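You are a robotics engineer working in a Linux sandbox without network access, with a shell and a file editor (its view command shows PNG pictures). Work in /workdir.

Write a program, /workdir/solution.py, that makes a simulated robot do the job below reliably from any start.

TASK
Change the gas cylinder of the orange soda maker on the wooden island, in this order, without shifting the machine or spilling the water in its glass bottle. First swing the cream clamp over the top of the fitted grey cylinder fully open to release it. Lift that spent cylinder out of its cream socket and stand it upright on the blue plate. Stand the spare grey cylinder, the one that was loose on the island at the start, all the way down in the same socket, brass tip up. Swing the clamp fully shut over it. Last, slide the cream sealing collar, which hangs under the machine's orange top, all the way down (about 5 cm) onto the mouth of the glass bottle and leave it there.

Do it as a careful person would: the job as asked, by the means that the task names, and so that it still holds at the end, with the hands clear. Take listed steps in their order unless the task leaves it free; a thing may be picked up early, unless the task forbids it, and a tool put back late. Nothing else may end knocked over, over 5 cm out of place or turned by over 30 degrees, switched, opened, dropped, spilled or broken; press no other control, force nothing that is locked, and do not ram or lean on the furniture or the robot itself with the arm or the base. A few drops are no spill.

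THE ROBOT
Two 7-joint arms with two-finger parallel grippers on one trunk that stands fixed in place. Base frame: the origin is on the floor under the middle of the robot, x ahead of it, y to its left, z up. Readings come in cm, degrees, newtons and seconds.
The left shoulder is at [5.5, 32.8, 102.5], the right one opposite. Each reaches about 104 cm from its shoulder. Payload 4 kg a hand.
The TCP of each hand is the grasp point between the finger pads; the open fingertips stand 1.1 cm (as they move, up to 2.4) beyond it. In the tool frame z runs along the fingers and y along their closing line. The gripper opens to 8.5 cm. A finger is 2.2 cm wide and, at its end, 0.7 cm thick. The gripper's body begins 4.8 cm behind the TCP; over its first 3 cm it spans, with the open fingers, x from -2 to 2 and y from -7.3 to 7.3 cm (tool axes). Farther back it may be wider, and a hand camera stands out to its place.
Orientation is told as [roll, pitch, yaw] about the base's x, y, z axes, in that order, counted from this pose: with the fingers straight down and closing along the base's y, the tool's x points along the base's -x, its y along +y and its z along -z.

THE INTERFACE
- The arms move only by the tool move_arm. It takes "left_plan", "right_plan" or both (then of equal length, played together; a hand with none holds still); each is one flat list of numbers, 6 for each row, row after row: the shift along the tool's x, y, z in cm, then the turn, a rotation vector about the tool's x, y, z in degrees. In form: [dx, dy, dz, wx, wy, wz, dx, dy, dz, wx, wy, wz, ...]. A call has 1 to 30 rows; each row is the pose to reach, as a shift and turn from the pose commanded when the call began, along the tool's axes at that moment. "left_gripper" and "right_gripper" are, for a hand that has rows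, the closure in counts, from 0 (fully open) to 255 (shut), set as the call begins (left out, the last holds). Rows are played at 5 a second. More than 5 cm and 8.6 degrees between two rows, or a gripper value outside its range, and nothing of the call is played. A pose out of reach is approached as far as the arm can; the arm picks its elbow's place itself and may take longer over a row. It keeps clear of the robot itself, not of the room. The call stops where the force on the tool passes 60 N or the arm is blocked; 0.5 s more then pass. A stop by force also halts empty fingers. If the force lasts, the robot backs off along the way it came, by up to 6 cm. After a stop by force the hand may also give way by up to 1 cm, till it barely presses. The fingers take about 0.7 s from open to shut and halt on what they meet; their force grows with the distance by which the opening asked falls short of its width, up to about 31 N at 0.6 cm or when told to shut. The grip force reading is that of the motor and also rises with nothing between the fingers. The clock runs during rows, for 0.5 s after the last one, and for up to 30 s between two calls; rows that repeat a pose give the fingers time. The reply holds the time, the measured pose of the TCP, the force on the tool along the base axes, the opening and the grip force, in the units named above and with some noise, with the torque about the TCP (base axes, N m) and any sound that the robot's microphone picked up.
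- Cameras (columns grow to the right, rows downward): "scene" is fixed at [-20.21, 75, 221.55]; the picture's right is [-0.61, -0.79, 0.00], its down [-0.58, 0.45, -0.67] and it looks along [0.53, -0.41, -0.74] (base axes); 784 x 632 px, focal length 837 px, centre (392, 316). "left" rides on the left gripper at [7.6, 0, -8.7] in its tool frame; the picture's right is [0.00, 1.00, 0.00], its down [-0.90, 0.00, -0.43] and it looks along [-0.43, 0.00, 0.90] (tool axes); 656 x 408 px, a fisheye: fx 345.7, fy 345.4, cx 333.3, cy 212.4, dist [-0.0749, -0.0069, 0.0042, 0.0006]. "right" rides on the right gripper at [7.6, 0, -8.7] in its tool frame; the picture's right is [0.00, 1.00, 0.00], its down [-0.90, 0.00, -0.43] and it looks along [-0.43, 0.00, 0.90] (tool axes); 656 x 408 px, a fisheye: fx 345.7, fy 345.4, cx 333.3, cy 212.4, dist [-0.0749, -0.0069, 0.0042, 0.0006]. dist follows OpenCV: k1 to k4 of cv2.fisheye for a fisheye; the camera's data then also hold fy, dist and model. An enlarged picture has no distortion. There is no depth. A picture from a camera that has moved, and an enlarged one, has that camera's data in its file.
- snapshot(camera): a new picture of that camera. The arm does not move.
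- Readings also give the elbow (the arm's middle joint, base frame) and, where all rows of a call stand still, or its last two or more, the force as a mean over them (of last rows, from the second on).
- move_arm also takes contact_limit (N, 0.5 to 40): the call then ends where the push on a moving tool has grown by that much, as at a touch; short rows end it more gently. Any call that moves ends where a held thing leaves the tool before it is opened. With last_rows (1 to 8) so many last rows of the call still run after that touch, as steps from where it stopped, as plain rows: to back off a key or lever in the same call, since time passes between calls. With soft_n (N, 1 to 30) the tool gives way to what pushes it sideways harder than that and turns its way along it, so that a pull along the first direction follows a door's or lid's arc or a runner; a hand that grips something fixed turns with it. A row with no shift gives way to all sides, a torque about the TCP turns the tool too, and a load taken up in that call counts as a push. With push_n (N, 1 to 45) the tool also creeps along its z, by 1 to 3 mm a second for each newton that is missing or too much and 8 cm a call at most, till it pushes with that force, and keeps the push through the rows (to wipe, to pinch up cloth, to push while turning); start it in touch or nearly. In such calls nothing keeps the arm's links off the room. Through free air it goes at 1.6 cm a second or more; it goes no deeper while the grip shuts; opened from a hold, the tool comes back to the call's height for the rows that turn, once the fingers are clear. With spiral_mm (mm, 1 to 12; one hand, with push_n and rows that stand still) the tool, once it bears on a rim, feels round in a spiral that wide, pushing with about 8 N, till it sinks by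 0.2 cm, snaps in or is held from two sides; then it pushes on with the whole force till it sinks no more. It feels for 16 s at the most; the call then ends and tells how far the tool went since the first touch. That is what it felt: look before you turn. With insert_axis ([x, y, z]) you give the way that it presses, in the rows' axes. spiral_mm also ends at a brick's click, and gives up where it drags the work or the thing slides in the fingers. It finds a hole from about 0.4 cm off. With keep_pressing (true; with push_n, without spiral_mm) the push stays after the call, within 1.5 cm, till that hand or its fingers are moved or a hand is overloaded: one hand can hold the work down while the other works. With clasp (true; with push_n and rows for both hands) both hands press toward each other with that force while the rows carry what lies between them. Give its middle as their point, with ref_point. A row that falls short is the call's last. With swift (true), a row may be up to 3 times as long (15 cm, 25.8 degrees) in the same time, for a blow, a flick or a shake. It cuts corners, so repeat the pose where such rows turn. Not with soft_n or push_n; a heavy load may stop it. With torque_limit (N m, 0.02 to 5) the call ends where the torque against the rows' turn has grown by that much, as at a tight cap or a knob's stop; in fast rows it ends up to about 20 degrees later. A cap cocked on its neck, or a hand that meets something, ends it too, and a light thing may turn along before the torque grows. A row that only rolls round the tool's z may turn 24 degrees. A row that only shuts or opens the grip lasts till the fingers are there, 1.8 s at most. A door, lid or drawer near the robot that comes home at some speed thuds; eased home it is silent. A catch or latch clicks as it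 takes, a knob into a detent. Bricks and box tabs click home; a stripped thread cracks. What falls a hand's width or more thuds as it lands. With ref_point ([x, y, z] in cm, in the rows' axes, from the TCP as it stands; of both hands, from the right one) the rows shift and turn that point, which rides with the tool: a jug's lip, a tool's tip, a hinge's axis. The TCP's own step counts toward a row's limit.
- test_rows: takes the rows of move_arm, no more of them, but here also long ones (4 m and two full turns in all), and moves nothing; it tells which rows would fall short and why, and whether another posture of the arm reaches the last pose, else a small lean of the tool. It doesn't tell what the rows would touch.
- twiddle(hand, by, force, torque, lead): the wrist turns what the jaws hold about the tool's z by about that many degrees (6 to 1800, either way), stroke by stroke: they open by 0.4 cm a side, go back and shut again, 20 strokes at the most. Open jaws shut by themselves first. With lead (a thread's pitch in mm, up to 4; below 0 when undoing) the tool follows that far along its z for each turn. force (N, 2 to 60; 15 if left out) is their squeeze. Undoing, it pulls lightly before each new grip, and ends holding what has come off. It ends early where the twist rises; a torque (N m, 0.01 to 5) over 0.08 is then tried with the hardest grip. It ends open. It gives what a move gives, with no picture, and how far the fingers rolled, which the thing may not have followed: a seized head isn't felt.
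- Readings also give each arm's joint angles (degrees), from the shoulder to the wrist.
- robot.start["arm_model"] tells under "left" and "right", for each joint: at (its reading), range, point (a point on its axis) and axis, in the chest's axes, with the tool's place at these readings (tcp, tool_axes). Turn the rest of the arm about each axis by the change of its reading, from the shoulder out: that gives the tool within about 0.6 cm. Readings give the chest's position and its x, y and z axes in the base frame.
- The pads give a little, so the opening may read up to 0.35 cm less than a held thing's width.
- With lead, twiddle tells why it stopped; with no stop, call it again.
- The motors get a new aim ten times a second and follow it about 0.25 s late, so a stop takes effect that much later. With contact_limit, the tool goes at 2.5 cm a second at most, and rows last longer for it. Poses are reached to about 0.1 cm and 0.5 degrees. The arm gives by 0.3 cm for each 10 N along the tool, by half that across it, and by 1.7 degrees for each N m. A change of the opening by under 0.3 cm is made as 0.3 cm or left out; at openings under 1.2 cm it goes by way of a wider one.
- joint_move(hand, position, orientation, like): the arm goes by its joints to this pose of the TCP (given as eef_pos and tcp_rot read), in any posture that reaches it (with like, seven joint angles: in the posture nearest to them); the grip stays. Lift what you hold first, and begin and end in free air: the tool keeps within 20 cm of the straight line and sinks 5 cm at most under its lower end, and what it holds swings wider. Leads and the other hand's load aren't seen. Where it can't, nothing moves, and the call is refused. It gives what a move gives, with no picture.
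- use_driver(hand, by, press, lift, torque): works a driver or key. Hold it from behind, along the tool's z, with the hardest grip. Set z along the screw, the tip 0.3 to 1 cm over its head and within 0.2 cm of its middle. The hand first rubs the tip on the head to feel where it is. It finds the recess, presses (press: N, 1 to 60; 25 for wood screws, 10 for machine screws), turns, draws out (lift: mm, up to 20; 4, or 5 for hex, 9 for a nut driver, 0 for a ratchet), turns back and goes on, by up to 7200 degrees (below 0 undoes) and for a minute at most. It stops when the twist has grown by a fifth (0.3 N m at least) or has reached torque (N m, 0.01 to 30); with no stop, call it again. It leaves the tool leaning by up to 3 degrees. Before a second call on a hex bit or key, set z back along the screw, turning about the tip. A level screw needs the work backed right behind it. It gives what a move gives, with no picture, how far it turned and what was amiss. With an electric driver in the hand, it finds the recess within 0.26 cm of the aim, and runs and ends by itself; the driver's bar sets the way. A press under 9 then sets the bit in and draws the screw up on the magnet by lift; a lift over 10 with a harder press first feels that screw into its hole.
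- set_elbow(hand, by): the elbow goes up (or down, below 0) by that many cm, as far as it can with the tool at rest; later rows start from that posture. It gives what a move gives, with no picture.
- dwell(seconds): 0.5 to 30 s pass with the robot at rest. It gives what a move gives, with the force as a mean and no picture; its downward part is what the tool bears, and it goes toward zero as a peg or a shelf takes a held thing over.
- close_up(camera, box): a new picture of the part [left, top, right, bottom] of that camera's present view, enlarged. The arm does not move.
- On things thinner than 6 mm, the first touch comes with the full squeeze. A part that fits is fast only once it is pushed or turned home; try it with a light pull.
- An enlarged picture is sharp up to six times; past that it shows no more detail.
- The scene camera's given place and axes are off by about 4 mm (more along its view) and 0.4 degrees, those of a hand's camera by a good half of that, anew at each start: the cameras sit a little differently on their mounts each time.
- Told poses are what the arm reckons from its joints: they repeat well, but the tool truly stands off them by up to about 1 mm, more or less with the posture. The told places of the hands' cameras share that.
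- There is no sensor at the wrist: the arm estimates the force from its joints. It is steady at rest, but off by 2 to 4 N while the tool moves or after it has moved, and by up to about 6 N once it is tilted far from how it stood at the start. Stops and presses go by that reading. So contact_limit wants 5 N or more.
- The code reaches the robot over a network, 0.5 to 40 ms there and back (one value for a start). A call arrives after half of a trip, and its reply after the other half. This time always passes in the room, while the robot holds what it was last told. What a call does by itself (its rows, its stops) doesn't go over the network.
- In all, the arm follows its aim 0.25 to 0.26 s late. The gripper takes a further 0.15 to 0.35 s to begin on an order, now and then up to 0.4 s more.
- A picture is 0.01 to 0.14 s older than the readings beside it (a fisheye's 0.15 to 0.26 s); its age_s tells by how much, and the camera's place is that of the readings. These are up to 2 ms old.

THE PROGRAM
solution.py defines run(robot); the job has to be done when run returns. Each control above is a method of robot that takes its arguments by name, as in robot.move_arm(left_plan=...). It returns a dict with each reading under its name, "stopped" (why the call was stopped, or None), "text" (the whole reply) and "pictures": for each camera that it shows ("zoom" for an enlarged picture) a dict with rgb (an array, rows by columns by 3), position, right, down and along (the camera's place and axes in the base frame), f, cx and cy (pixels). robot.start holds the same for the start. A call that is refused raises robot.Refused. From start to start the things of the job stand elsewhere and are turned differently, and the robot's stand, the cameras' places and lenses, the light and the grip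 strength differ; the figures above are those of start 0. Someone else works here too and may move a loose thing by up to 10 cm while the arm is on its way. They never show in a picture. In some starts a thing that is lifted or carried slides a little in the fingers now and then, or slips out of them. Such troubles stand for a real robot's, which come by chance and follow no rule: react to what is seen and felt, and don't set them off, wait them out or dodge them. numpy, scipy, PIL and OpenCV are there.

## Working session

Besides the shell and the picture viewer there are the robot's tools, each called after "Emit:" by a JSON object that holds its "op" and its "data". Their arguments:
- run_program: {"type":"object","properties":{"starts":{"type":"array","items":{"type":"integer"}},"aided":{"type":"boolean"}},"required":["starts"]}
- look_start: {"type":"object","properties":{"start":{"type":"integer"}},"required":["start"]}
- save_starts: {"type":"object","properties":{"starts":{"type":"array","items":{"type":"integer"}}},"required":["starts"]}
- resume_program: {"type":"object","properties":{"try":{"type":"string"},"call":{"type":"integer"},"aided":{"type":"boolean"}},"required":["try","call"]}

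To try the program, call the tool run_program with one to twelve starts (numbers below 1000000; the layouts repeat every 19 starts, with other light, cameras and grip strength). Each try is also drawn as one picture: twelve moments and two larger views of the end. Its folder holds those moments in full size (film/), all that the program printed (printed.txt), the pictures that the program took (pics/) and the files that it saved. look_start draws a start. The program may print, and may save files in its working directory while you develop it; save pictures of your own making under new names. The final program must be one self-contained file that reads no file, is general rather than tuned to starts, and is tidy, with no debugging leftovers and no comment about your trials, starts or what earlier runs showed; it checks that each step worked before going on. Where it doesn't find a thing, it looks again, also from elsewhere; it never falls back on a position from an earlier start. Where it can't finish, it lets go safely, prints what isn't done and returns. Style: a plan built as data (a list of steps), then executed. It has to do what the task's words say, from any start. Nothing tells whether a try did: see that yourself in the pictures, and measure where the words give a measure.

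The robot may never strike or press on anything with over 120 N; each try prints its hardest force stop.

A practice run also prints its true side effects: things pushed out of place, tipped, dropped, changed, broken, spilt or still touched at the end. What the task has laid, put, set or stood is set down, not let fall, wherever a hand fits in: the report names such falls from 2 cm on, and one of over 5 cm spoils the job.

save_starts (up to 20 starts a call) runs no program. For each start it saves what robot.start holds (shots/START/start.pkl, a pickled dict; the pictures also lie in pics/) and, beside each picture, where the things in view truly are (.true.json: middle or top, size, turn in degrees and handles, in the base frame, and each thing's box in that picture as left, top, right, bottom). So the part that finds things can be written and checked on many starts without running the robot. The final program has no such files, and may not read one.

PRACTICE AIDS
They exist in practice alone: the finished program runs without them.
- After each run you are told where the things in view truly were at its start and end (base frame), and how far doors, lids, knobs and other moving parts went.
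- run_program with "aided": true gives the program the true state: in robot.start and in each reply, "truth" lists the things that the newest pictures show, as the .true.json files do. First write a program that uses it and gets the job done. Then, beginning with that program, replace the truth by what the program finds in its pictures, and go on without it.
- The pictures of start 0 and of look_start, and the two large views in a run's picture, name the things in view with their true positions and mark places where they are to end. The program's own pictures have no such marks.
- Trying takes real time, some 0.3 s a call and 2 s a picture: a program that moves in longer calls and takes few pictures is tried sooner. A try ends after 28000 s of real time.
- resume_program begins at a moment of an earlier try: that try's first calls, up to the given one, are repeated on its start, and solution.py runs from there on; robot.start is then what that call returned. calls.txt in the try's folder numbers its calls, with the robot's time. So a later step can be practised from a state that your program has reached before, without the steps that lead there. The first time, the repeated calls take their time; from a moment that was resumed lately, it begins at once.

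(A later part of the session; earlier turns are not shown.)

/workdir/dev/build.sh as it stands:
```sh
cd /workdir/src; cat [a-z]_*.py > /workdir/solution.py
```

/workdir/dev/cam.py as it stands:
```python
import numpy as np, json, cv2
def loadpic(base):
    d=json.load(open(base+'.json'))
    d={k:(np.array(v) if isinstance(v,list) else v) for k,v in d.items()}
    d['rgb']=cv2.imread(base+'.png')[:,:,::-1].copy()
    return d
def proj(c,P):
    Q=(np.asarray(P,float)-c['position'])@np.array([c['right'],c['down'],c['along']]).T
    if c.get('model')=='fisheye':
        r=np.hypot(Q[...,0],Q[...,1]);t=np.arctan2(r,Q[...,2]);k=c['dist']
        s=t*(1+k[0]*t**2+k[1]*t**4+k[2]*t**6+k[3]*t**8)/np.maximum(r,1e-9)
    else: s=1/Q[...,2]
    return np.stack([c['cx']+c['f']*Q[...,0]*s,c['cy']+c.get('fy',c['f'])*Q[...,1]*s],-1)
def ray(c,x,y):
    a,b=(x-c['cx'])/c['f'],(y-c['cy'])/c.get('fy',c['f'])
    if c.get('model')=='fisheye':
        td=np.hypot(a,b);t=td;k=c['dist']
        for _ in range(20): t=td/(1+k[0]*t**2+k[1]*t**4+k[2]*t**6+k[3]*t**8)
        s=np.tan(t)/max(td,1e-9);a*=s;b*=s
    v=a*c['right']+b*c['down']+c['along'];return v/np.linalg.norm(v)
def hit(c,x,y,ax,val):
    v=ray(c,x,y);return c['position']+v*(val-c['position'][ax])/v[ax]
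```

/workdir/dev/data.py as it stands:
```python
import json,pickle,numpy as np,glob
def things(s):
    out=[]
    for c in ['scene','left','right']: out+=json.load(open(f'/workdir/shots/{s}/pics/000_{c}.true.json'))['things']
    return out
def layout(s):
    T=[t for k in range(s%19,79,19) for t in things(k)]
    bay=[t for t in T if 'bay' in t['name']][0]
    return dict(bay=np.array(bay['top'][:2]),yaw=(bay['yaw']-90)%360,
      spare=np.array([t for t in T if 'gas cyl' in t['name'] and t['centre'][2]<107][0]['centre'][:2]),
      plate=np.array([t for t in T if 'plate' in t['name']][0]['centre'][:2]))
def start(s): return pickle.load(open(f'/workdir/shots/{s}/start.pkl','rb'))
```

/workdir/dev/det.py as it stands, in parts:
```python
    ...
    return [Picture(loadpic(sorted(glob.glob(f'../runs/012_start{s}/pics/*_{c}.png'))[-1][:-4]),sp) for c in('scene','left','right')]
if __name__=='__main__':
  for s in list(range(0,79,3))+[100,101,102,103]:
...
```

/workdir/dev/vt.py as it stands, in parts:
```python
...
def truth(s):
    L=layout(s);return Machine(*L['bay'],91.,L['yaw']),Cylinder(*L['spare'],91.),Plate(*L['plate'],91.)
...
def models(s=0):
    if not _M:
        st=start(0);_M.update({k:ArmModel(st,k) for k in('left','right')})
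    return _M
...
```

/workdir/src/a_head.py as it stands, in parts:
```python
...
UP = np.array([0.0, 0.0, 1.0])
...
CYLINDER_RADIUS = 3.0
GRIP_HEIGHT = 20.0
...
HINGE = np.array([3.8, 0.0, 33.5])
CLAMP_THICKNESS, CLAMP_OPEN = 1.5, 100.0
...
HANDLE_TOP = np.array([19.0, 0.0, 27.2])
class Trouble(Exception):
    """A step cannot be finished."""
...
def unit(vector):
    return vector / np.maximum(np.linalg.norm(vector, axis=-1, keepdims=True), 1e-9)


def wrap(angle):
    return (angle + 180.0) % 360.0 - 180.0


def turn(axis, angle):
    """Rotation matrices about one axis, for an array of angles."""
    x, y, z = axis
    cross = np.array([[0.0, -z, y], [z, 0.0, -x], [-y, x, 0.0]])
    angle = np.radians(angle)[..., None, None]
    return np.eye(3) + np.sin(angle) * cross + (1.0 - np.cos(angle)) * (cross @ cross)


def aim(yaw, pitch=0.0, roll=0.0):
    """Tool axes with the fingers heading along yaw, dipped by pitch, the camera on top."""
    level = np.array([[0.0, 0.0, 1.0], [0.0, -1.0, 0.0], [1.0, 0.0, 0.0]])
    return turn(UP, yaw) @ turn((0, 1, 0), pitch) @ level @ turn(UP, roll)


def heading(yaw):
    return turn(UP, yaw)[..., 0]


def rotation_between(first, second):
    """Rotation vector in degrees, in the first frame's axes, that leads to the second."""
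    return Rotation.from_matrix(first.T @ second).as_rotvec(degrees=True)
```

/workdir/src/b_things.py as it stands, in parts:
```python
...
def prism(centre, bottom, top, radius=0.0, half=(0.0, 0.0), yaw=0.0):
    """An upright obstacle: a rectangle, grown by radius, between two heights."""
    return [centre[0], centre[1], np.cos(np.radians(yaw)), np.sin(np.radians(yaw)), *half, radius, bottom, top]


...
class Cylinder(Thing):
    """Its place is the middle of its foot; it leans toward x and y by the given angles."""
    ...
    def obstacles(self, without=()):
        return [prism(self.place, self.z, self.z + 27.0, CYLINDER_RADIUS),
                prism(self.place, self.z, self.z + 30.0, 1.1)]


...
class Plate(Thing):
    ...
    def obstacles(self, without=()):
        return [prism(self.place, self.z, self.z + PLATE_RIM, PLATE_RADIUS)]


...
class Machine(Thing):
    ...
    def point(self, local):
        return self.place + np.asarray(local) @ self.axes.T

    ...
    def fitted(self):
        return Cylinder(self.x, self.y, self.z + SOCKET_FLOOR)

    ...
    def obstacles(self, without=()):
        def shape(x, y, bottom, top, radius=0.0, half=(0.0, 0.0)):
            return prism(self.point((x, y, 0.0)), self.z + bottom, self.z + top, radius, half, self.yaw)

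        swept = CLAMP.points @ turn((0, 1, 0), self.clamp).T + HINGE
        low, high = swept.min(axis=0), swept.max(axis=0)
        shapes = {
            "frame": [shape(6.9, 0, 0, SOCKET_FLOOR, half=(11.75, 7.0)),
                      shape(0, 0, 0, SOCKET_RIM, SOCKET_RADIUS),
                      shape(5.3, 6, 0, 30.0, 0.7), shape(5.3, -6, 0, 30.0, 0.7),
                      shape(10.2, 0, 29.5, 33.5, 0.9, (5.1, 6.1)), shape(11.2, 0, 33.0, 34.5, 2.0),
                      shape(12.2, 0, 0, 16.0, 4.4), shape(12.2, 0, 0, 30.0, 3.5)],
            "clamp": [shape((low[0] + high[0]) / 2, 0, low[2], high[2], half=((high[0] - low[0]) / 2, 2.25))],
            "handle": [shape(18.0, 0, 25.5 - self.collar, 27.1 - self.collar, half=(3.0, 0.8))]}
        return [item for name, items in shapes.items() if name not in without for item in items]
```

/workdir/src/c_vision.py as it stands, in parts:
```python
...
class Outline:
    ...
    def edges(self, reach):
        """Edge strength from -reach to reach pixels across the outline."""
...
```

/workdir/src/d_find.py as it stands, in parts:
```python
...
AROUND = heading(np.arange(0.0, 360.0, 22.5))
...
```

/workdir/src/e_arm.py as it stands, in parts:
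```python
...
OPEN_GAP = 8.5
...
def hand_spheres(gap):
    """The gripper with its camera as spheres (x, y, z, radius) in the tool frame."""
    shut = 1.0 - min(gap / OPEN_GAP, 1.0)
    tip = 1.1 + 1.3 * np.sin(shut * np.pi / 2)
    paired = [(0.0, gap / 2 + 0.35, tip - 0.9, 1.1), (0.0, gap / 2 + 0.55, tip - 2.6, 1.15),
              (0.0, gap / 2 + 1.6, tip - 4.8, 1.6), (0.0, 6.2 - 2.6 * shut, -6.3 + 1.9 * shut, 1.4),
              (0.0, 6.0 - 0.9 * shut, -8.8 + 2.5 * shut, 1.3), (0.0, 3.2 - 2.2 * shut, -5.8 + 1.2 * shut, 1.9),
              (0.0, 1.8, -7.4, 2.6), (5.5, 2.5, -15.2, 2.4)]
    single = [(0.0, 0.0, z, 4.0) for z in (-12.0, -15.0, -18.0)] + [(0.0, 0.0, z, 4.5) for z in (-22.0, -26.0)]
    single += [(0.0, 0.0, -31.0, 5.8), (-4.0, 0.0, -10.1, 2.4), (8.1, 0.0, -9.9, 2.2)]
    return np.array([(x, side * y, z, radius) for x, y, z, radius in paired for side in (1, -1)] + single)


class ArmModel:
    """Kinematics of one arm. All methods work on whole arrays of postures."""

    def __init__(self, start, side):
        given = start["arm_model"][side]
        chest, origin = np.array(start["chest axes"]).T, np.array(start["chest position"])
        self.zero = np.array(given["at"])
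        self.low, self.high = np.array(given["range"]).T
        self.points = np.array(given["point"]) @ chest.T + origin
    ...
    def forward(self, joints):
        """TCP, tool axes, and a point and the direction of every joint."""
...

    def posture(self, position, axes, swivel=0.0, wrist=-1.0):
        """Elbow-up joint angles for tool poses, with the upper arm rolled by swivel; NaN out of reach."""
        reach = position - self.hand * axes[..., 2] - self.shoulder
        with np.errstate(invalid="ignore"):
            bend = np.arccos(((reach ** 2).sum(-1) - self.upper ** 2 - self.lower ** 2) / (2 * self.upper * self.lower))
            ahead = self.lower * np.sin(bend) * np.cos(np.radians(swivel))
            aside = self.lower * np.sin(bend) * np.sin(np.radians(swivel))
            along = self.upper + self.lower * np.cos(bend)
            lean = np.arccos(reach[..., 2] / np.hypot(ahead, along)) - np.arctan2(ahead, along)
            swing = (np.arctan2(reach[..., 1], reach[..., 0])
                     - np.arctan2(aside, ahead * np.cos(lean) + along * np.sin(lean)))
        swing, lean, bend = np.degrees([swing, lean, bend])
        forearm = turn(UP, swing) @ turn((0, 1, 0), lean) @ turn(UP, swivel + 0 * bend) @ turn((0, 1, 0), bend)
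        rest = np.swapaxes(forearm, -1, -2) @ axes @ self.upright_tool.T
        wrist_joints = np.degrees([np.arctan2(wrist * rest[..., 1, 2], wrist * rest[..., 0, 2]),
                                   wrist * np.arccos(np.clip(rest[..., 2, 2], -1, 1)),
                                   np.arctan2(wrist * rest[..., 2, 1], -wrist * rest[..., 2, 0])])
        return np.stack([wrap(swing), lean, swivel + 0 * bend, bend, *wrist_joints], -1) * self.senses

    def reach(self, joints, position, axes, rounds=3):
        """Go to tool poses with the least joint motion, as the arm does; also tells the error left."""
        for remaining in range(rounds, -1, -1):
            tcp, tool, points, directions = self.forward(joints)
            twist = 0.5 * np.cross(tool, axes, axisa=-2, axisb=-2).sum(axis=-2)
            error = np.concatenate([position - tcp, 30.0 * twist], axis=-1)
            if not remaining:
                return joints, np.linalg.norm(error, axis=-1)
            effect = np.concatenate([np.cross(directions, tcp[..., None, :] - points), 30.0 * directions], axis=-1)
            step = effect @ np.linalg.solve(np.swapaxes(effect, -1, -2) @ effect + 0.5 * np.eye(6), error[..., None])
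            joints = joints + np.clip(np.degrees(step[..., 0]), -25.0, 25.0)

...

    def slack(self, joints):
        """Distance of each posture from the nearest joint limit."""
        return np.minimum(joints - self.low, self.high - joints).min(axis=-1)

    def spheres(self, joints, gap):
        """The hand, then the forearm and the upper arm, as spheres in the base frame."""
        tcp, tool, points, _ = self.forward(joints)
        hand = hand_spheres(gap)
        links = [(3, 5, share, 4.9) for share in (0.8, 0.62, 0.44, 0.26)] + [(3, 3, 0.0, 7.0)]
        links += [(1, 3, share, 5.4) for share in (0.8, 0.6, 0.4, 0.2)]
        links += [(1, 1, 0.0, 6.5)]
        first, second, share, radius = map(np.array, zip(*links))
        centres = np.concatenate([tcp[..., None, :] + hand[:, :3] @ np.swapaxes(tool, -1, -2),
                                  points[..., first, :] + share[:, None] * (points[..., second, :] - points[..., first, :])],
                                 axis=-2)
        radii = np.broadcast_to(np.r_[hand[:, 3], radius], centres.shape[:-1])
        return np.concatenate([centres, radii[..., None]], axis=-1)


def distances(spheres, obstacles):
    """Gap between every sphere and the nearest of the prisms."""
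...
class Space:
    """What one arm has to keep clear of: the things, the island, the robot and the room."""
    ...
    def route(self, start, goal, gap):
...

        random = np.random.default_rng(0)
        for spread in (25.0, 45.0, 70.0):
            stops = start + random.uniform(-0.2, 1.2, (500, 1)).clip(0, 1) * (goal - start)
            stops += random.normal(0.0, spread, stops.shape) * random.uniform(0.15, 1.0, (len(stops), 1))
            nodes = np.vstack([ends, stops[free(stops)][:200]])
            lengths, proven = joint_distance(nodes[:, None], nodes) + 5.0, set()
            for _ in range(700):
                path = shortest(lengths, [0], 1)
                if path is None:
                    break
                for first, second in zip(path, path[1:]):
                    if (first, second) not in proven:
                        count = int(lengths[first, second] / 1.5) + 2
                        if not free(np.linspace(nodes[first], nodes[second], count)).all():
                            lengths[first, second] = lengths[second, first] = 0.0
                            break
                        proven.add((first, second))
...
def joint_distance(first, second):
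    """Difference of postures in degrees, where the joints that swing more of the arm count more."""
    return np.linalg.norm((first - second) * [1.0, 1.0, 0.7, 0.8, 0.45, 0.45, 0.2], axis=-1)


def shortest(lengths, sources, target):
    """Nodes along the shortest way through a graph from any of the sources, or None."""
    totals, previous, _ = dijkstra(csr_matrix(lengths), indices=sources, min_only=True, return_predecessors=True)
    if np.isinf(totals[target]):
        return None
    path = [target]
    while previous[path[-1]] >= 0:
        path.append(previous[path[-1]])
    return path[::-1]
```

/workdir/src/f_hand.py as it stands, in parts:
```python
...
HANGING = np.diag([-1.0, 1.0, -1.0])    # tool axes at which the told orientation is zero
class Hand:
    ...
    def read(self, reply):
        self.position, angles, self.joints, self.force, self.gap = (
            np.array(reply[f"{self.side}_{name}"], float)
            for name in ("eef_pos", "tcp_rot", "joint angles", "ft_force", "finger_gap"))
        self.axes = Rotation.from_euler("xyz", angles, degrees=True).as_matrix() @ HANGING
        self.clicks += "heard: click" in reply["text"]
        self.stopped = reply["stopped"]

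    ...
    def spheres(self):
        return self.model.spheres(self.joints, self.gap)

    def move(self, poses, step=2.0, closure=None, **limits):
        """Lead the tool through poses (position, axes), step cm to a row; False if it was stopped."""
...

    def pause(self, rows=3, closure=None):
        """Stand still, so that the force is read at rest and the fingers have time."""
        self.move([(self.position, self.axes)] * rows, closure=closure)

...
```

```bash
cd /workdir; python3 - <<'E'
s=open('src/e_arm.py').read()
a=s.index('    def reach(self');b=s.index('    def slack')
s=s[:a]+s[b:]
open('src/e_arm.py','w').write(s)
s=open('src/f_hand.py').read()
s=s.replace('''        return self.model.spheres(self.joints, self.gap)
''','''        return self.model.spheres(self.joints, self.gap) + np.r_[self.position - self.model.forward(self.joints)[0], 0.0]
''')
a=s.index('    def pause(')
s=s[:a]+'''    def pause(self):
        """Stand still, so that the force is read at rest and a picture is sharp."""
        self.read(self.robot.dwell(seconds=0.5))

    def set_fingers(self, closure):
        self.move([(self.position, self.axes)] * 8, closure=closure)

    def lift_elbow(self):
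        """Undo the elbow's drift, so that the arm keeps the posture that was planned."""
        if abs(self.joints[2]) > 8.0:
            self.read(self.robot.set_elbow(hand=self.side, by=5.0))

    def swing_to(self, joints):
        position, axes, _, _ = self.model.forward(joints)
        with warnings.catch_warnings():
            warnings.simplefilter("ignore")
            angles = Rotation.from_matrix(axes @ HANGING).as_euler("xyz", degrees=True)
        self.read(self.robot.joint_move(hand=self.side, position=position.tolist(),
                                        orientation=angles.tolist(), like=joints.tolist()))
        if self.stopped:
            raise Trouble(f"the {self.side} arm met something on its way")

    def press_home(self, clicks_before, depth):
        """Press down in small steps, by depth at most, until a click was heard and the part stands firm."""
        lowest, enough = self.position[2] - depth, min(self.force[2] + 30.0, 48.0)
        while self.position[2] > lowest and self.force[2] < enough and not self.stopped:
            if self.clicks > clicks_before:
                enough = min(enough, self.force[2] + 5.0)
            self.move([(self.position - 0.15 * UP, self.axes)] * 3)
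'''
open('src/f_hand.py','w').write(s)
E
cat > src/g_plan.py <<'E'


# ---------------------------------------------------------------- planning pushes

STICK = np.array([1.1, 1.25, 1.2])      # half sizes of the shut fingertips, along the tool's axes
STICK_MIDDLE = 1.4                      # how far their middle lies beyond the TCP
STAND_OFF = 10.0


def clamp_stroke(start, end):
    """Points of the clamp to be touched, with its normals there, from just clear of it to the end angle."""
    face = -1.0 if end > start else 1.0
    swing = turn((0, 1, 0), np.r_[start, np.linspace(start, end, 10)])
    points, normals = HINGE + swing @ [-7.2, 0.0, min(face, 0.0) * CLAMP_THICKNESS], face * swing @ UP
    points[0] += 1.2 * normals[0]
    return points, normals


def collar_stroke(start, end):
    depths = np.r_[start - 1.3, np.linspace(start, end, 3)]
    return HANDLE_TOP - depths[:, None] * UP, np.tile(UP, (len(depths), 1))


def stick_path(machine, stroke, axes):
    """TCP places for a push with shut fingers: the way in, the stroke, and the way out."""
    points, normals = stroke
    points, normals = np.vstack([points, points[-1] + 1.8 * normals[-1]]), np.vstack([normals, normals[-1]])
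    normals = normals @ machine.axes.T
    ahead = axes[..., None, :, 2]
    touching = machine.point(points) + normals * (np.abs(normals @ axes) @ STICK)[..., None] - STICK_MIDDLE * ahead
    back = np.array([1.0, 0.65, 0.3])[:, None] * STAND_OFF * ahead
    return np.concatenate([touching[..., :1, :] - back, touching, touching[..., -1:, :] - back[..., ::-1, :]], axis=-2)


def plan_push(space, joints, machine, stroke, slants):
    """Merit, tool axes and first posture of the best way for one arm to make the stroke from beside the machine."""
    side, slant, pitch, swivel, wrist = np.array(list(itertools.product(
        (-1, 1), slants, (0, 10, 20, 30, 45), (0, -25, 25), (-1, 1))), float).T
    axes = aim(machine.yaw + side * (90.0 + slant), pitch)
    postures = space.model.posture(stick_path(machine, stroke, axes), axes[:, None], swivel[:, None], wrist[:, None])
    smooth = np.flatnonzero(np.abs(np.diff(postures, axis=1)).max(axis=(1, 2)) < 30.0)
    room = np.full(len(axes), -9.0)
    room[smooth] = space.clearance(postures[smooth], 0.0).min(axis=1, initial=9.0)
    merit = (np.minimum(room, 2.0) - 0.012 * pitch - 0.004 * np.abs(slant) - 0.004 * np.abs(swivel)
             - 0.002 * joint_distance(postures[:, 0], joints) + 0.01 * np.abs(postures[..., 5]).min(axis=1).clip(0, 25))
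    merit = np.where(room > 0.3, merit, -np.inf)
    best = merit.argmax()
    return merit[best], axes[best], postures[best, 0]


# ---------------------------------------------------------------- planning carries

CELL = 2.5
YAWS = np.arange(-162.0, 163.0, 6.0)
LOW_CARRY = 1.5
LOAD = np.array([(0, 0, height, CYLINDER_RADIUS) for height in (3, 10, 17, 24)] + [(0, 0, 29.0, 1.2)])


@dataclass(frozen=True)
class Way:
    """Places of a carried cylinder's foot, with the hand's yaw at each."""
    cost: float
    feet: np.ndarray
    yaws: np.ndarray


class CarryMap:
    """Where one arm can hold a cylinder upright, low over the island, and at what cost."""

    def __init__(self, space, machine, island):
        self.space, self.table = space, machine.z
        self.edges = ConvexHull(island[:, :2]).equations
        low, high = (np.rint((bound - machine.place) / CELL) for bound in (island.min(axis=0), island.max(axis=0)))
        cells = np.stack(np.meshgrid(*(np.arange(low[k] - 3, high[k] + 4) for k in (0, 1)), [0.0], indexing="ij"), -1)
        self.feet = self.raised(machine.place + CELL * cells.reshape(-1, 3))
        room = self.room(self.feet[:, None], YAWS)
        toll = 1.0 + 0.5 * np.maximum(5.5 - room, 0.0) ** 2
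        toll += (0.5 * (self.feet[:, 2] - self.table - LOW_CARRY) + 2.0 * self.overhang(self.feet).clip(0, 4))[:, None]
        self.toll = np.where(room > 0.4, toll, np.inf).reshape(*cells.shape[:2], len(YAWS))

    def overhang(self, places):
        """How far places lie outside the part of the island that things have been seen on."""
        return (places[..., :2] @ self.edges[:, :2].T + self.edges[:, 2]).max(axis=-1)

    def raised(self, places):
        """The places at carrying height, which rises over the plate and the socket."""
        heights = np.full(len(places), self.table + LOW_CARRY)
        for shape in self.space.obstacles:
            if shape[-1] < self.table + 10.0:
                gap = distances(np.c_[places[:, :2], np.tile([shape[-1], CYLINDER_RADIUS], (len(places), 1))], [shape])
                heights = np.maximum(heights, shape[-1] + 1.0 - 1.3 * np.maximum(gap - 2.5, 0.0))
        return np.c_[places[:, :2], heights]

    def postures(self, feet, yaws, back=0.0):
        return self.space.model.posture(feet + GRIP_HEIGHT * UP - back * heading(yaws), aim(yaws))

    def clearance(self, postures, gap):
        room = np.full(postures.shape[:-1], -9.0)
        usable = self.space.model.slack(postures) > 0.0
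        room[usable] = self.space.clearance(postures[usable], gap)
        return room

    def room(self, feet, yaws):
        tall = [shape for shape in self.space.obstacles if shape[-1] >= self.table + 10.0]
        tall.append(prism(self.space.model.shoulder, 0.0, 140.0, 8.0))
        load = distances(np.concatenate([feet, 0.0 * feet[..., :1]], axis=-1)[..., None, :] + LOAD, tall).min(axis=-1)
        return np.minimum(self.clearance(self.postures(feet, yaws), 2 * CYLINDER_RADIUS), load)

    def access(self, places):
        """Cost, for each place and yaw, of reaching round a standing cylinder with open fingers."""
        room = np.min([self.clearance(self.postures(places[:, None], YAWS, back), OPEN_GAP)
                       for back in np.linspace(0.0, STAND_OFF, 4)], axis=0)
        return np.where(room > 0.4, 1.0 + 12.0 * np.maximum(3.5 - room, 0.0) ** 2, np.inf)

    def free_places(self):
        """Places on the island where a cylinder may stand for a while."""
        places = self.feet[self.overhang(self.feet) < -1.0] * [1, 1, 0] + self.table * UP
        return places[distances(np.c_[places + UP, 0.0 * places[:, 0]], self.space.obstacles) > 7.0]

    def nodes(self, places):
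        nearest = np.linalg.norm(places[:, None, :2] - self.feet[:, :2], axis=-1).argmin(axis=1)
        return nearest[:, None] * len(YAWS) + np.arange(len(YAWS))

    def way(self, start, start_costs, goals, goal_costs):
        """The cheapest way from start to one of the goals, given the costs of each yaw at both ends; or None."""
        source, sink = self.toll.size, self.toll.size + 1
        index = np.arange(self.toll.size).reshape(self.toll.shape)
        links = [(np.full(len(YAWS), source), self.nodes(start[None]), start_costs),
                 (self.nodes(goals), np.full(goal_costs.shape, sink), goal_costs)]
        for step in itertools.product((-1, 0, 1), repeat=3):
            first = tuple(slice(max(-move, 0), size - max(move, 0)) for move, size in zip(step, index.shape))
            second = tuple(slice(max(move, 0), size - max(-move, 0)) for move, size in zip(step, index.shape))
            links.append((index[first], index[second], self.toll[second] * np.linalg.norm(np.multiply(step, [CELL, CELL, 1.5]))))
        tails, heads, costs = (np.concatenate([link[k].ravel() for link in links]) for k in range(3))
        real = np.isfinite(costs) & (costs > 0.0)
        cost, path = shortest(csr_matrix((costs[real], (tails[real], heads[real])), (sink + 1, sink + 1)), source, sink)
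        if not path:
            return None
        cells, turns = np.divmod(path[1:-1], len(YAWS))
        goal = goals[np.linalg.norm(goals[:, :2] - self.feet[cells[-1], :2], axis=1).argmin()]
        coarse = np.c_[self.feet[cells, :2], YAWS[turns]]
        coarse = np.vstack([[*start[:2], coarse[0, 2]], coarse[1:-1], [*goal[:2], coarse[-1, 2]]])
        dense = ndimage.zoom(coarse, (3, 1), order=1, mode="nearest")
        for blur in (4.0, 2.0, 0.5):
            smooth = ndimage.gaussian_filter1d(np.pad(dense, ((16, 16), (0, 0)), "reflect", reflect_type="odd"), blur, axis=0)
            feet, yaws = self.raised(smooth[16:-16]), smooth[16:-16, 2]
            if self.room(feet, yaws).min() > min(self.room(self.raised(dense), dense[:, 2]).min() - 0.2, 2.0):
                break
        return Way(cost, feet, yaws)
E
python3 - <<'E'
s=open('/workdir/src/e_arm.py').read()
a=s.index('def shortest')
s=s[:a]+'''def shortest(lengths, source, target):
    """Length and nodes of the shortest way through a graph; no nodes if there is none."""
    totals, previous = dijkstra(csr_matrix(lengths), indices=source, return_predecessors=True)
    path = [target] if np.isfinite(totals[target]) else []
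    while path and path[-1] != source:
        path.append(previous[path[-1]])
    return totals[target], path[::-1]
'''
s=s.replace('''                path = shortest(lengths, [0], 1)
                if path is None:''','''                _, path = shortest(lengths, 0, 1)
                if not path:''')
open('/workdir/src/e_arm.py','w').write(s)
E
sh dev/build.sh; cd dev; cat > pl.py <<'E'
from vt import *
M=models();OT={'left':'right','right':'left'};SG={'left':1,'right':-1}
REST={k:M[k].posture(np.array([44,SG[k]*40,141.]),aim(-10*SG[k],35),0.,1.) for k in M}
def space(k,things,without=()): return Space(M[k],[o for t in things for o in t.obstacles(without)],M[OT[k]].spheres(REST[OT[k]],8.5))
def push(m,things,stroke,slants,without):
    out=[]
    for k in M:
        sp=space(k,things,without);me,ax,q=plan_push(sp,REST[k],m,stroke,slants)
        room=sp.clearance(sp.model.posture(stick_path(m,stroke,ax),ax,q[2]*sp.model.senses[2],np.sign(q[5]*sp.model.senses[5])),0).min()
        out.append(f"{k[0]}{me:.1f}/{room:.1f}({wrap(np.degrees(np.arctan2(ax[1,2],ax[0,2]))-m.yaw):.0f},{np.degrees(np.arcsin(-ax[2,2])):.0f})" if me>-9 else k[0]+'-')
    return ' '.join(out)
def island(m,sp,pl): return np.vstack([m.point([(u,v,0) for u in(-4.7,18.8) for v in(-7,7)]),sp.place+5*AROUND,pl.place+9*AROUND])
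def carry(m,things,isl,a,b):
    out=[]
    for k in M:
        c=CarryMap(space(k,things),m,isl);w=c.way(a,c.access(a[None])[0],b[None],c.access(b[None]))
        out.append(f"{k[0]}{w.cost:.0f}({w.yaws[0]:.0f}>{w.yaws[-1]:.0f} r{c.room(w.feet,w.yaws).min():.1f} o{c.overhang(w.feet).max():.0f})" if w else k[0]+'-')
    return ' '.join(out)
if __name__=='__main__':
  for s in range(int(sys.argv[1]),19,2):
    m,sp,pl=truth(s);t=time.time();mo=replace(m,clamp=100);on=Cylinder(pl.x,pl.y,91.5);isl=island(m,sp,pl)
    print(s,'open',push(m,[m,m.fitted,sp,pl],clamp_stroke(0,90),range(-40,41,10),('clamp',)),'| out',carry(m,[mo,sp,pl],isl,m.fitted.place,on.place),'| in',carry(m,[mo,on,pl],isl,sp.place,m.fitted.place),
      '| shut',push(m,[m,m.fitted,on,pl],clamp_stroke(100,5),range(-40,41,10),('clamp',)),'| col',push(m,[m,m.fitted,on,pl],collar_stroke(0,5),range(10,91,10),('handle',)),round(time.time()-t))
E
(OMP_NUM_THREADS=1 python3 pl.py 0 > /tmp/a & OMP_NUM_THREADS=1 python3 pl.py 1 >/tmp/b; wait); cat /tmp/a /tmp/b | sort -n
```

```text
0 open l- r- | out l153(48>60 r1.2 o-7) r145(48>60 r1.2 o-7) | in l124(42>60 r1.2 o-4) r127(60>60 r1.2 o-4) | shut l2.0/2.1(-90,-0) r- | col l1.4/1.5(-130,-0) r- 2
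1 open l- r- | out l161(60>90 r1.2 o-8) r121(78>78 r1.2 o-8) | in l126(30>60 r1.2 o-5) r87(84>90 r1.2 o-5) | shut l2.1/2.1(-90,-0) r1.9/2.7(-80,-0) | col l1.3/1.5(-130,10) r- 3
2 open l- r- | out l146(12>24 r1.2 o-7) r119(36>66 r1.2 o-5) | in l144(-48>6 r1.2 o-5) r100(36>42 r1.2 o-5) | shut l1.9/2.1(-90,-0) r2.0/2.0(-90,-0) | col l- r- 2
3 open l- r- | out l206(36>78 r1.2 o-7) r219(36>60 r1.1 o-7) | in l99(48>72 r1.2 o-3) r83(84>84 r1.2 o-3) | shut l2.1/2.1(-90,-0) r- | col l1.3/1.6(-130,10) r- 2
4 open l- r- | out l217(-6>24 r1.2 o-1) r- | in l169(-36>-6 r1.2 o-3) r87(48>48 r1.2 o-5) | shut l2.0/2.1(-90,-0) r2.0/2.0(-90,-0) | col l1.0/1.5(-130,30) r- 2
5 open l- r- | out l303(36>114 r1.2 o-6) r241(36>108 r1.1 o-7) | in l104(42>72 r1.2 o-4) r83(90>90 r1.2 o-3) | shut l2.1/2.1(-90,-0) r1.7/3.1(-50,-0) | col l1.3/1.6(-130,20) r- 3
6 open l- r- | out l- r108(48>72 r1.2 o-1) | in l- r98(24>42 r1.2 o-4) | shut l0.6/1.0(-130,20) r2.0/2.0(-90,-0) | col l1.2/1.3(-140,-0) r- 2
7 open l- r- | out l153(54>96 r1.2 o-4) r157(54>72 r1.2 o-2) | in l114(42>66 r1.2 o-5) r83(90>90 r1.2 o-5) | shut l2.1/2.1(-90,-0) r1.8/2.6(-50,-0) | col l1.2/1.6(-130,30) r- 2
8 open l- r- | out l128(18>18 r1.2 o-4) r109(36>66 r1.2 o-1) | in l131(-36>18 r1.2 o-5) r96(48>48 r1.2 o-5) | shut l2.0/2.1(-90,-0) r2.0/2.0(-90,-0) | col l1.3/1.5(-130,-0) r- 2
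9 open l- r- | out l- r781(72>18 r1.2 o10) | in l124(-12>12 r1.2 o-5) r84(48>48 r1.2 o-5) | shut l2.0/2.1(-90,-0) r2.0/2.0(-90,-0) | col l1.2/1.4(-120,-0) r- 2
10 open l- r- | out l177(60>-54 r1.2 o-7) r143(60>72 r1.2 o-7) | in l125(30>60 r1.2 o-5) r83(90>90 r1.2 o-5) | shut l2.1/2.1(-90,-0) r2.0/2.0(-90,-0) | col l1.4/1.5(-130,-0) r- 3
11 open l- r- | out l- r- | in l121(48>48 r1.2 o-5) r112(66>66 r1.2 o-5) | shut l2.0/2.1(-90,-0) r- | col l1.2/1.3(-130,-0) r- 2
12 open l- r- | out l187(48>78 r1.2 o0) r178(66>54 r1.2 o0) | in l124(36>48 r1.2 o-4) r81(90>90 r1.2 o-4) | shut l2.0/2.1(-90,-0) r2.0/2.0(-90,-0) | col l1.1/1.6(-150,20) r- 3
13 open l- r- | out l213(36>36 r1.2 o-3) r- | in l123(42>48 r1.2 o-3) r127(54>54 r1.2 o-3) | shut l2.0/2.7(-80,-0) r- | col l0.4/0.9(-120,30) r- 1
14 open l- r- | out l185(48>108 r1.2 o-6) r152(48>96 r1.2 o-1) | in l93(60>72 r1.2 o-5) r74(90>90 r1.2 o-5) | shut l2.1/2.1(-90,-0) r- | col l1.3/1.7(-130,20) r- 2
15 open l- r- | out l157(60>72 r1.2 o-1) r- | in l113(42>66 r1.2 o-5) r- | shut l2.0/2.1(-90,-0) r- | col l0.8/1.2(-120,20) r- 2
16 open l- r- | out l187(48>72 r1.2 o0) r137(90>72 r1.2 o0) | in l131(24>48 r1.2 o-5) r87(84>90 r1.2 o-5) | shut l2.0/2.1(-90,-0) r2.0/2.0(-90,-0) | col l1.3/1.4(-150,-0) r- 3
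17 open l- r- | out l150(60>84 r1.2 o-8) r132(72>72 r1.2 o-8) | in l130(18>60 r1.2 o-5) r99(78>78 r1.2 o-5) | shut l2.1/2.1(-90,-0) r1.9/2.4(-70,-0) | col l1.1/1.5(-130,20) r- 3
18 open l- r- | out l136(66>90 r1.2 o-8) r123(72>72 r1.2 o-8) | in l118(36>66 r1.2 o-5) r88(90>90 r1.2 o-5) | shut l2.1/2.1(-90,-0) r1.9/2.4(-70,-0) | col l1.3/1.6(-130,10) r- 3/workdir/solution.py:915: RuntimeWarning: invalid value encountered in multiply
  links.append((index[first], index[second], self.toll[second] * np.linalg.norm(np.multiply(step, [CELL, CELL, 1.5]))))
/workdir/solution.py:915: RuntimeWarning: invalid value encountered in multiply
  links.append((index[first], index[second], self.toll[second] * np.linalg.norm(np.multiply(step, [CELL, CELL, 1.5]))))
```

```bash
cd /workdir; python3 - <<'E'
s=open('src/b_things.py').read()
s=s.replace('''        return [prism(self.place, self.z, self.z + 27.0, CYLINDER_RADIUS),
                prism(self.place, self.z, self.z + 30.0, 1.1)]''','''        return [prism(self.place, self.z, self.z + height, radius)
                for height, radius in ((25.3, CYLINDER_RADIUS), (27.0, 2.2), (30.0, 1.1))]''')
s=s.replace("shape(10.2, 0, 29.5, 33.5, 0.9, (5.1, 6.1))","shape(10.2, 0, 29.7, 33.5, 0.95, (5.05, 5.9))")
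open('src/b_things.py','w').write(s)
s=open('src/g_plan.py').read()
s=s.replace('''    swing = turn((0, 1, 0), np.r_[start, np.linspace(start, end, 10)])
    points, normals = HINGE + swing @ [-7.2, 0.0, min(face, 0.0) * CLAMP_THICKNESS], face * swing @ UP
    points[0] += 1.2 * normals[0]
''','''    angles = np.r_[start, np.linspace(start, end, 10)]
    swing = turn((0, 1, 0), angles)
    normals = face * swing @ UP
    points = HINGE - (7.5 - 0.008 * angles)[:, None] * swing[..., 0] + (face < 0) * CLAMP_THICKNESS * normals
    points[0] += (1.1 + 0.25 * face) * normals[0]
''')
s=s.replace('''        for step in itertools.product((-1, 0, 1), repeat=3):
''','''        for step in filter(any, itertools.product((-1, 0, 1), repeat=3)):
''').replace("real = np.isfinite(costs) & (costs > 0.0)","real = np.isfinite(costs)")
open('src/g_plan.py','w').write(s)
E
sh dev/build.sh; cd dev; cat > t.py <<'E'
from pl import *
m,sp,pl=truth(2);on=Cylinder(pl.x,pl.y,91.5)
for k in M:
  S_=space(k,[m,m.fitted,on,pl],('handle',))
  for sl in(20,40,60,90):
    for pitch in(0,20,45,60):
        out=''
        for sw in(-50,-25,0,25,50):
            ax=aim(m.yaw-90-sl,pitch);q=M[k].posture(stick_path(m,collar_stroke(0,5),ax),ax,sw,-1.)
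            if np.isnan(q).any(): out+='   nan      ';continue
            s=M[k].spheres(q,0);d=distances(s,S_.obstacles).min(0);out+=f' {S_.clearance(q,0).min():4.1f}({d.argmin():2d},{M[k].slack(q).min():3.0f})'
        if 'nan' not in out[:8] or k=='left':print(k,sl,pitch,out)
E
python3 t.py
```

```text
left 20 0  -6.4(21, 61) -6.4(21, 61) -6.4(21, 53) -6.2(24, 41) -6.4(24, 28)
left 20 20  -0.7( 6,  8) -0.2( 6, 37) -0.1( 6, 43)  0.0( 6, 43)  0.4( 6, 40)
left 20 45    nan         nan         nan         nan         nan      
left 20 60    nan         nan         nan         nan         nan      
left 40 0  -4.4(26, 18) -6.0(26, 18) -6.4(26, 18) -6.4(26, 18) -6.4(26, 18)
left 40 20    nan         nan         nan         nan         nan      
left 40 45    nan         nan         nan         nan         nan      
left 40 60    nan         nan         nan         nan         nan      
left 60 0    nan         nan         nan         nan         nan      
left 60 20    nan         nan         nan         nan         nan      
left 60 45    nan         nan         nan         nan         nan      
left 60 60    nan         nan         nan         nan         nan      
left 90 0    nan         nan         nan         nan         nan      
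left 90 20    nan         nan         nan         nan         nan      
left 90 45    nan         nan         nan         nan         nan      
left 90 60    nan         nan         nan         nan         nan      
```

```bash
cd /workdir; python3 - <<'E'
s=open('src/e_arm.py').read()
s=s.replace("(0.0, 6.2 - 2.6 * shut, -6.3 + 1.9 * shut, 1.4)","(0.0, 5.8 - 2.6 * shut, -6.5 + 1.8 * shut, 1.8)").replace("(0.0, 6.0 - 0.9 * shut, -8.8 + 2.5 * shut, 1.3)","(0.0, 5.6 - 0.9 * shut, -8.8 + 2.3 * shut, 1.7)")
open('src/e_arm.py','w').write(s)
s=open('src/g_plan.py').read()
a=s.index('    side, slant, pitch');b=s.index('    merit = np.where(room')
s=s[:a]+'''    side, slant, pitch, roll, swivel, wrist = np.array(list(itertools.product(
        (-1, 1), slants, (0, 10, 20, 30, 45), rolls, (0, -25, 25, -50, 50), (-1, 1))), float).T
    axes = aim(machine.yaw + side * (90.0 + slant), pitch, roll)
    postures = space.model.posture(stick_path(machine, stroke, axes), axes[:, None], swivel[:, None], wrist[:, None])
    smooth = np.abs(np.diff(postures, axis=1)).max(axis=(1, 2)) < 30.0
    room = np.full(len(axes), -9.0)
    room[smooth] = space.clearance(postures[smooth], 0.0).min(axis=1)
    merit = (np.minimum(room, 2.0) - 0.012 * pitch - 0.004 * (np.abs(slant) + np.abs(swivel)) - 0.012 * np.abs(roll)
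             - 0.002 * joint_distance(postures[:, 0], joints) + 0.01 * np.abs(postures[..., 5]).min(axis=1).clip(0, 25))
'''+s[b:]
s=s.replace("stroke, slants):","stroke, slants, rolls):")
open('src/g_plan.py','w').write(s)
E
sh dev/build.sh; cd dev; sed -i 's/def push(m,things,stroke,slants,without)/def push(m,things,stroke,slants,without,rolls=(0,))/; s/stroke,slants)$/stroke,slants,rolls)/; s/{np.degrees(np.arcsin(-ax\[2,2\])):.0f})/{np.degrees(np.arcsin(-ax[2,2])):.0f},{np.degrees(np.arctan2(ax[2,1],ax[2,0])):.0f})/' pl.py; cat > t.py <<'E'
from pl import *
for s in range(19):
    m,sp,pl=truth(s);t=time.time();on=Cylinder(pl.x,pl.y,91.5)
    print(s,'open',push(m,[m,m.fitted,sp,pl],clamp_stroke(0,90),range(-40,41,10),('clamp',)),'| col',push(m,[m,m.fitted,on,pl],collar_stroke(0,5),range(-10,91,10),('handle',),(0,-45,45,-90,90)),round(time.time()-t))
E
python3 t.py
```

```text
0 open l1.0/1.1(-90,-0,0) r1.3/1.6(-60,-0,0) | col l1.6/2.0(-140,-0,0) r- 1
1 open l0.8/0.9(-90,-0,0) r1.4/1.6(-90,-0,0) | col l1.4/1.8(-130,10,0) r- 1
2 open l1.0/1.2(-90,-0,0) r1.3/1.5(-80,-0,0) | col l0.4/2.0(-100,20,-90) r-0.1/0.6(-90,-0,-45) 1
3 open l1.0/1.1(-90,-0,0) r1.4/1.6(-70,-0,0) | col l1.4/2.0(-130,30,0) r- 1
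4 open l0.9/1.1(-90,-0,0) r1.2/1.5(-70,-0,0) | col l1.2/1.9(-130,30,0) r0.3/1.1(-90,-0,-45) 1
5 open l0.8/1.0(-80,-0,0) r1.4/1.6(-80,-0,0) | col l1.5/1.6(-120,-0,0) r- 1
6 open l- r1.2/1.4(-90,-0,0) | col l1.2/1.3(-130,-0,0) r0.3/2.3(-110,30,90) 1
7 open l0.8/1.2(-70,-0,0) r1.4/1.6(-80,-0,0) | col l1.2/1.6(-130,30,0) r- 1
8 open l1.0/1.2(-90,-0,0) r1.3/1.5(-70,-0,0) | col l1.7/2.0(-130,-0,0) r- 1
9 open l1.0/1.2(-90,-0,0) r1.0/1.1(-90,-0,0) | col l1.7/2.0(-120,-0,0) r- 1
10 open l0.8/1.0(-90,-0,0) r1.4/1.6(-90,-0,0) | col l1.4/1.5(-130,-0,0) r- 1
11 open l0.9/1.0(-90,-0,0) r0.6/1.0(-60,10,0) | col l1.2/1.3(-130,-0,0) r- 1
12 open l0.7/0.7(-90,-0,0) r1.3/1.5(-90,-0,0) | col l1.1/1.6(-150,20,0) r-0.2/0.9(-90,-0,90) 1
13 open l1.0/1.1(-90,-0,0) r- | col l0.6/1.6(-100,-0,-90) r- 1
14 open l0.7/1.1(-70,-0,0) r1.3/1.6(-70,-0,0) | col l1.4/1.5(-120,-0,0) r- 1
15 open l1.0/1.2(-90,-0,0) r- | col l1.2/1.6(-120,20,0) r- 1
16 open l0.7/0.8(-90,-0,0) r1.3/1.5(-90,-0,0) | col l1.3/1.4(-150,-0,0) r-0.1/1.1(-90,-0,-90) 1
17 open l0.9/1.0(-90,-0,0) r1.4/1.6(-90,-0,0) | col l1.4/1.9(-140,20,0) r- 1
18 open l0.9/1.0(-100,-0,0) r1.4/1.6(-80,-0,0) | col l1.4/1.9(-130,20,0) r- 1
```

```bash
cd /workdir; python3 - <<'E'
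s=open('src/e_arm.py').read()
a=s.index('class ArmModel');b=s.index('    def posture(')
s=s[:a]+'''def chain(points, directions, angles):
    """Turn an arm about its joints' axes: the hand's turn and shift, and where the axes then lie."""
    axes, shift, new_points, new_directions = np.eye(3), np.zeros((*angles.shape[:-1], 3)), [], []
    for index, (point, direction) in enumerate(zip(points, directions)):
        new_points.append(axes @ point + shift)
        new_directions.append(axes @ direction + 0.0 * shift)
        axes = axes @ turn(direction, angles[..., index])
        shift = new_points[-1] - axes @ point
    return axes, shift, np.stack(new_points, -2), np.stack(new_directions, -2)


class ArmModel:
    """Kinematics of one arm, which stands straight up at zero. All methods work on arrays of postures."""

    def __init__(self, start, side):
        given = start["arm_model"][side]
        chest, origin = np.array(start["chest axes"]).T, np.array(start["chest position"])
        self.low, self.high = np.array(given["range"]).T
        axes, shift, points, directions = chain(np.array(given["point"]) @ chest.T + origin,
                                                unit(np.array(given["axis"]) @ chest.T), -np.array(given["at"]))
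        self.directions = np.rint(directions)
        self.senses = self.directions.sum(axis=1)
        self.upright_tool = np.rint(axes @ chest @ np.array(given["tool_axes"]).T)
        self.shoulder = np.r_[points[0, :2], points[1, 2]]
        top = (axes @ (chest @ given["tcp"] + origin) + shift)[2]
        self.upper, self.lower, self.hand = np.diff([*points[[1, 3, 5], 2], top])
        self.points = self.shoulder + np.cumsum([0, 0, 0, self.upper, 0, self.lower, 0])[:, None] * UP

    def forward(self, joints):
        """TCP, tool axes, and the places of the joints."""
        axes, shift, points, _ = chain(self.points, self.directions, joints)
        return axes @ (self.points[-1] + self.hand * UP) + shift, axes @ self.upright_tool, points

'''+s[b:]
s=s.replace("tcp, tool, points, _ = self.forward","tcp, tool, points = self.forward")
open('src/e_arm.py','w').write(s)
s=open('src/f_hand.py').read()
s=s.replace("position, axes, _, _ = self.model","position, axes, _ = self.model")
open('src/f_hand.py','w').write(s)
E
sh dev/build.sh; cd dev; cat > t2.py <<'E'
from vt import *
for s in(0,2,5,23):
  st=start(s)
  for k in('left','right'):
    m=ArmModel(st,k);p,R,_=m.forward(np.array(st[k+'_joint angles']));q=m.posture(np.array([60,10,110.]),aim(30,10,20),15.,-1.);p2,R2,_=m.forward(q)
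    print(p-st[k+'_eef_pos'],rotation_between(R,HANGING),m.shoulder,round(m.upper,2),round(m.lower,2),round(m.hand,2),p2,np.abs(R2-aim(30,10,20)).max()<1e-6)
print(m.forward(np.array([58.,35,16,109,-124,-104,36]))[0])
E
python3 t2.py; python3 t.py | cut -c1-110 | head -7
```

```text
[0.42 1.41 0.46] [ 0.03  0.11 -0.06] [  5.98  33.02 102.48] 42.08 31.44 30.95 [ 60.  10. 110.] True
[-0.11 -1.01 -0.75] [-0.07 -0.03  0.02] [  5.98 -32.98 102.48] 42.07 31.43 30.95 [ 60.  10. 110.] True
[-0.5   1.26 -0.47] [-0.    0.11 -0.03] [  6.    33.01 102.47] 42.07 31.44 30.95 [ 60.  10. 110.] True
[ 1.77 -0.6  -0.53] [-0.05  0.01 -0.02] [  6.   -32.99 102.47] 42.08 31.43 30.95 [ 60.  10. 110.] True
[-0.28  1.1  -0.6 ] [-0.14  0.02 -0.05] [  6.01  33.   102.48] 42.08 31.44 30.95 [ 60.  10. 110.] True
[-0.07 -0.98 -0.72] [0.   0.01 0.06] [  6.01 -33.   102.48] 42.07 31.44 30.95 [ 60.  10. 110.] True
[0.6  1.45 0.31] [-0.01 -0.04  0.04] [  5.99  32.99 102.49] 42.08 31.43 30.95 [ 60.  10. 110.] True
[ 0.4  -1.39  0.48] [0.01 0.1  0.01] [  5.99 -33.01 102.49] 42.08 31.43 30.95 [ 60.  10. 110.] True
[ 40.08 -32.55 112.03]
0 open l0.6/0.6(-90,-0,0) r0.4/0.6(-60,-0,0) | col l1.4/1.3(-120,-0,0) r- 1
1 open l0.6/0.6(-90,-0,0) r0.6/0.6(-90,-0,0) | col l1.2/1.4(-130,10,0) r- 1
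2 open l0.5/0.6(-90,-0,0) r0.6/0.6(-90,-0,0) | col l0.4/1.7(-100,20,90) r-0.2/0.9(-90,-0,90) 1
3 open l0.7/0.6(-90,-0,0) r0.5/0.6(-70,-0,0) | col l1.4/1.3(-120,-0,0) r- 1
4 open l0.6/0.6(-90,-0,0) r0.6/0.6(-90,-0,0) | col l0.9/1.4(-130,30,0) r0.0/0.7(-100,-0,-45) 1
5 open l0.6/0.6(-90,-0,0) r0.5/0.6(-80,-0,0) | col l1.4/1.3(-120,-0,0) r- 1
6 open l- r0.6/0.6(-90,-0,0) | col l1.3/1.4(-130,-0,0) r-0.0/1.6(-110,30,90) 1
```

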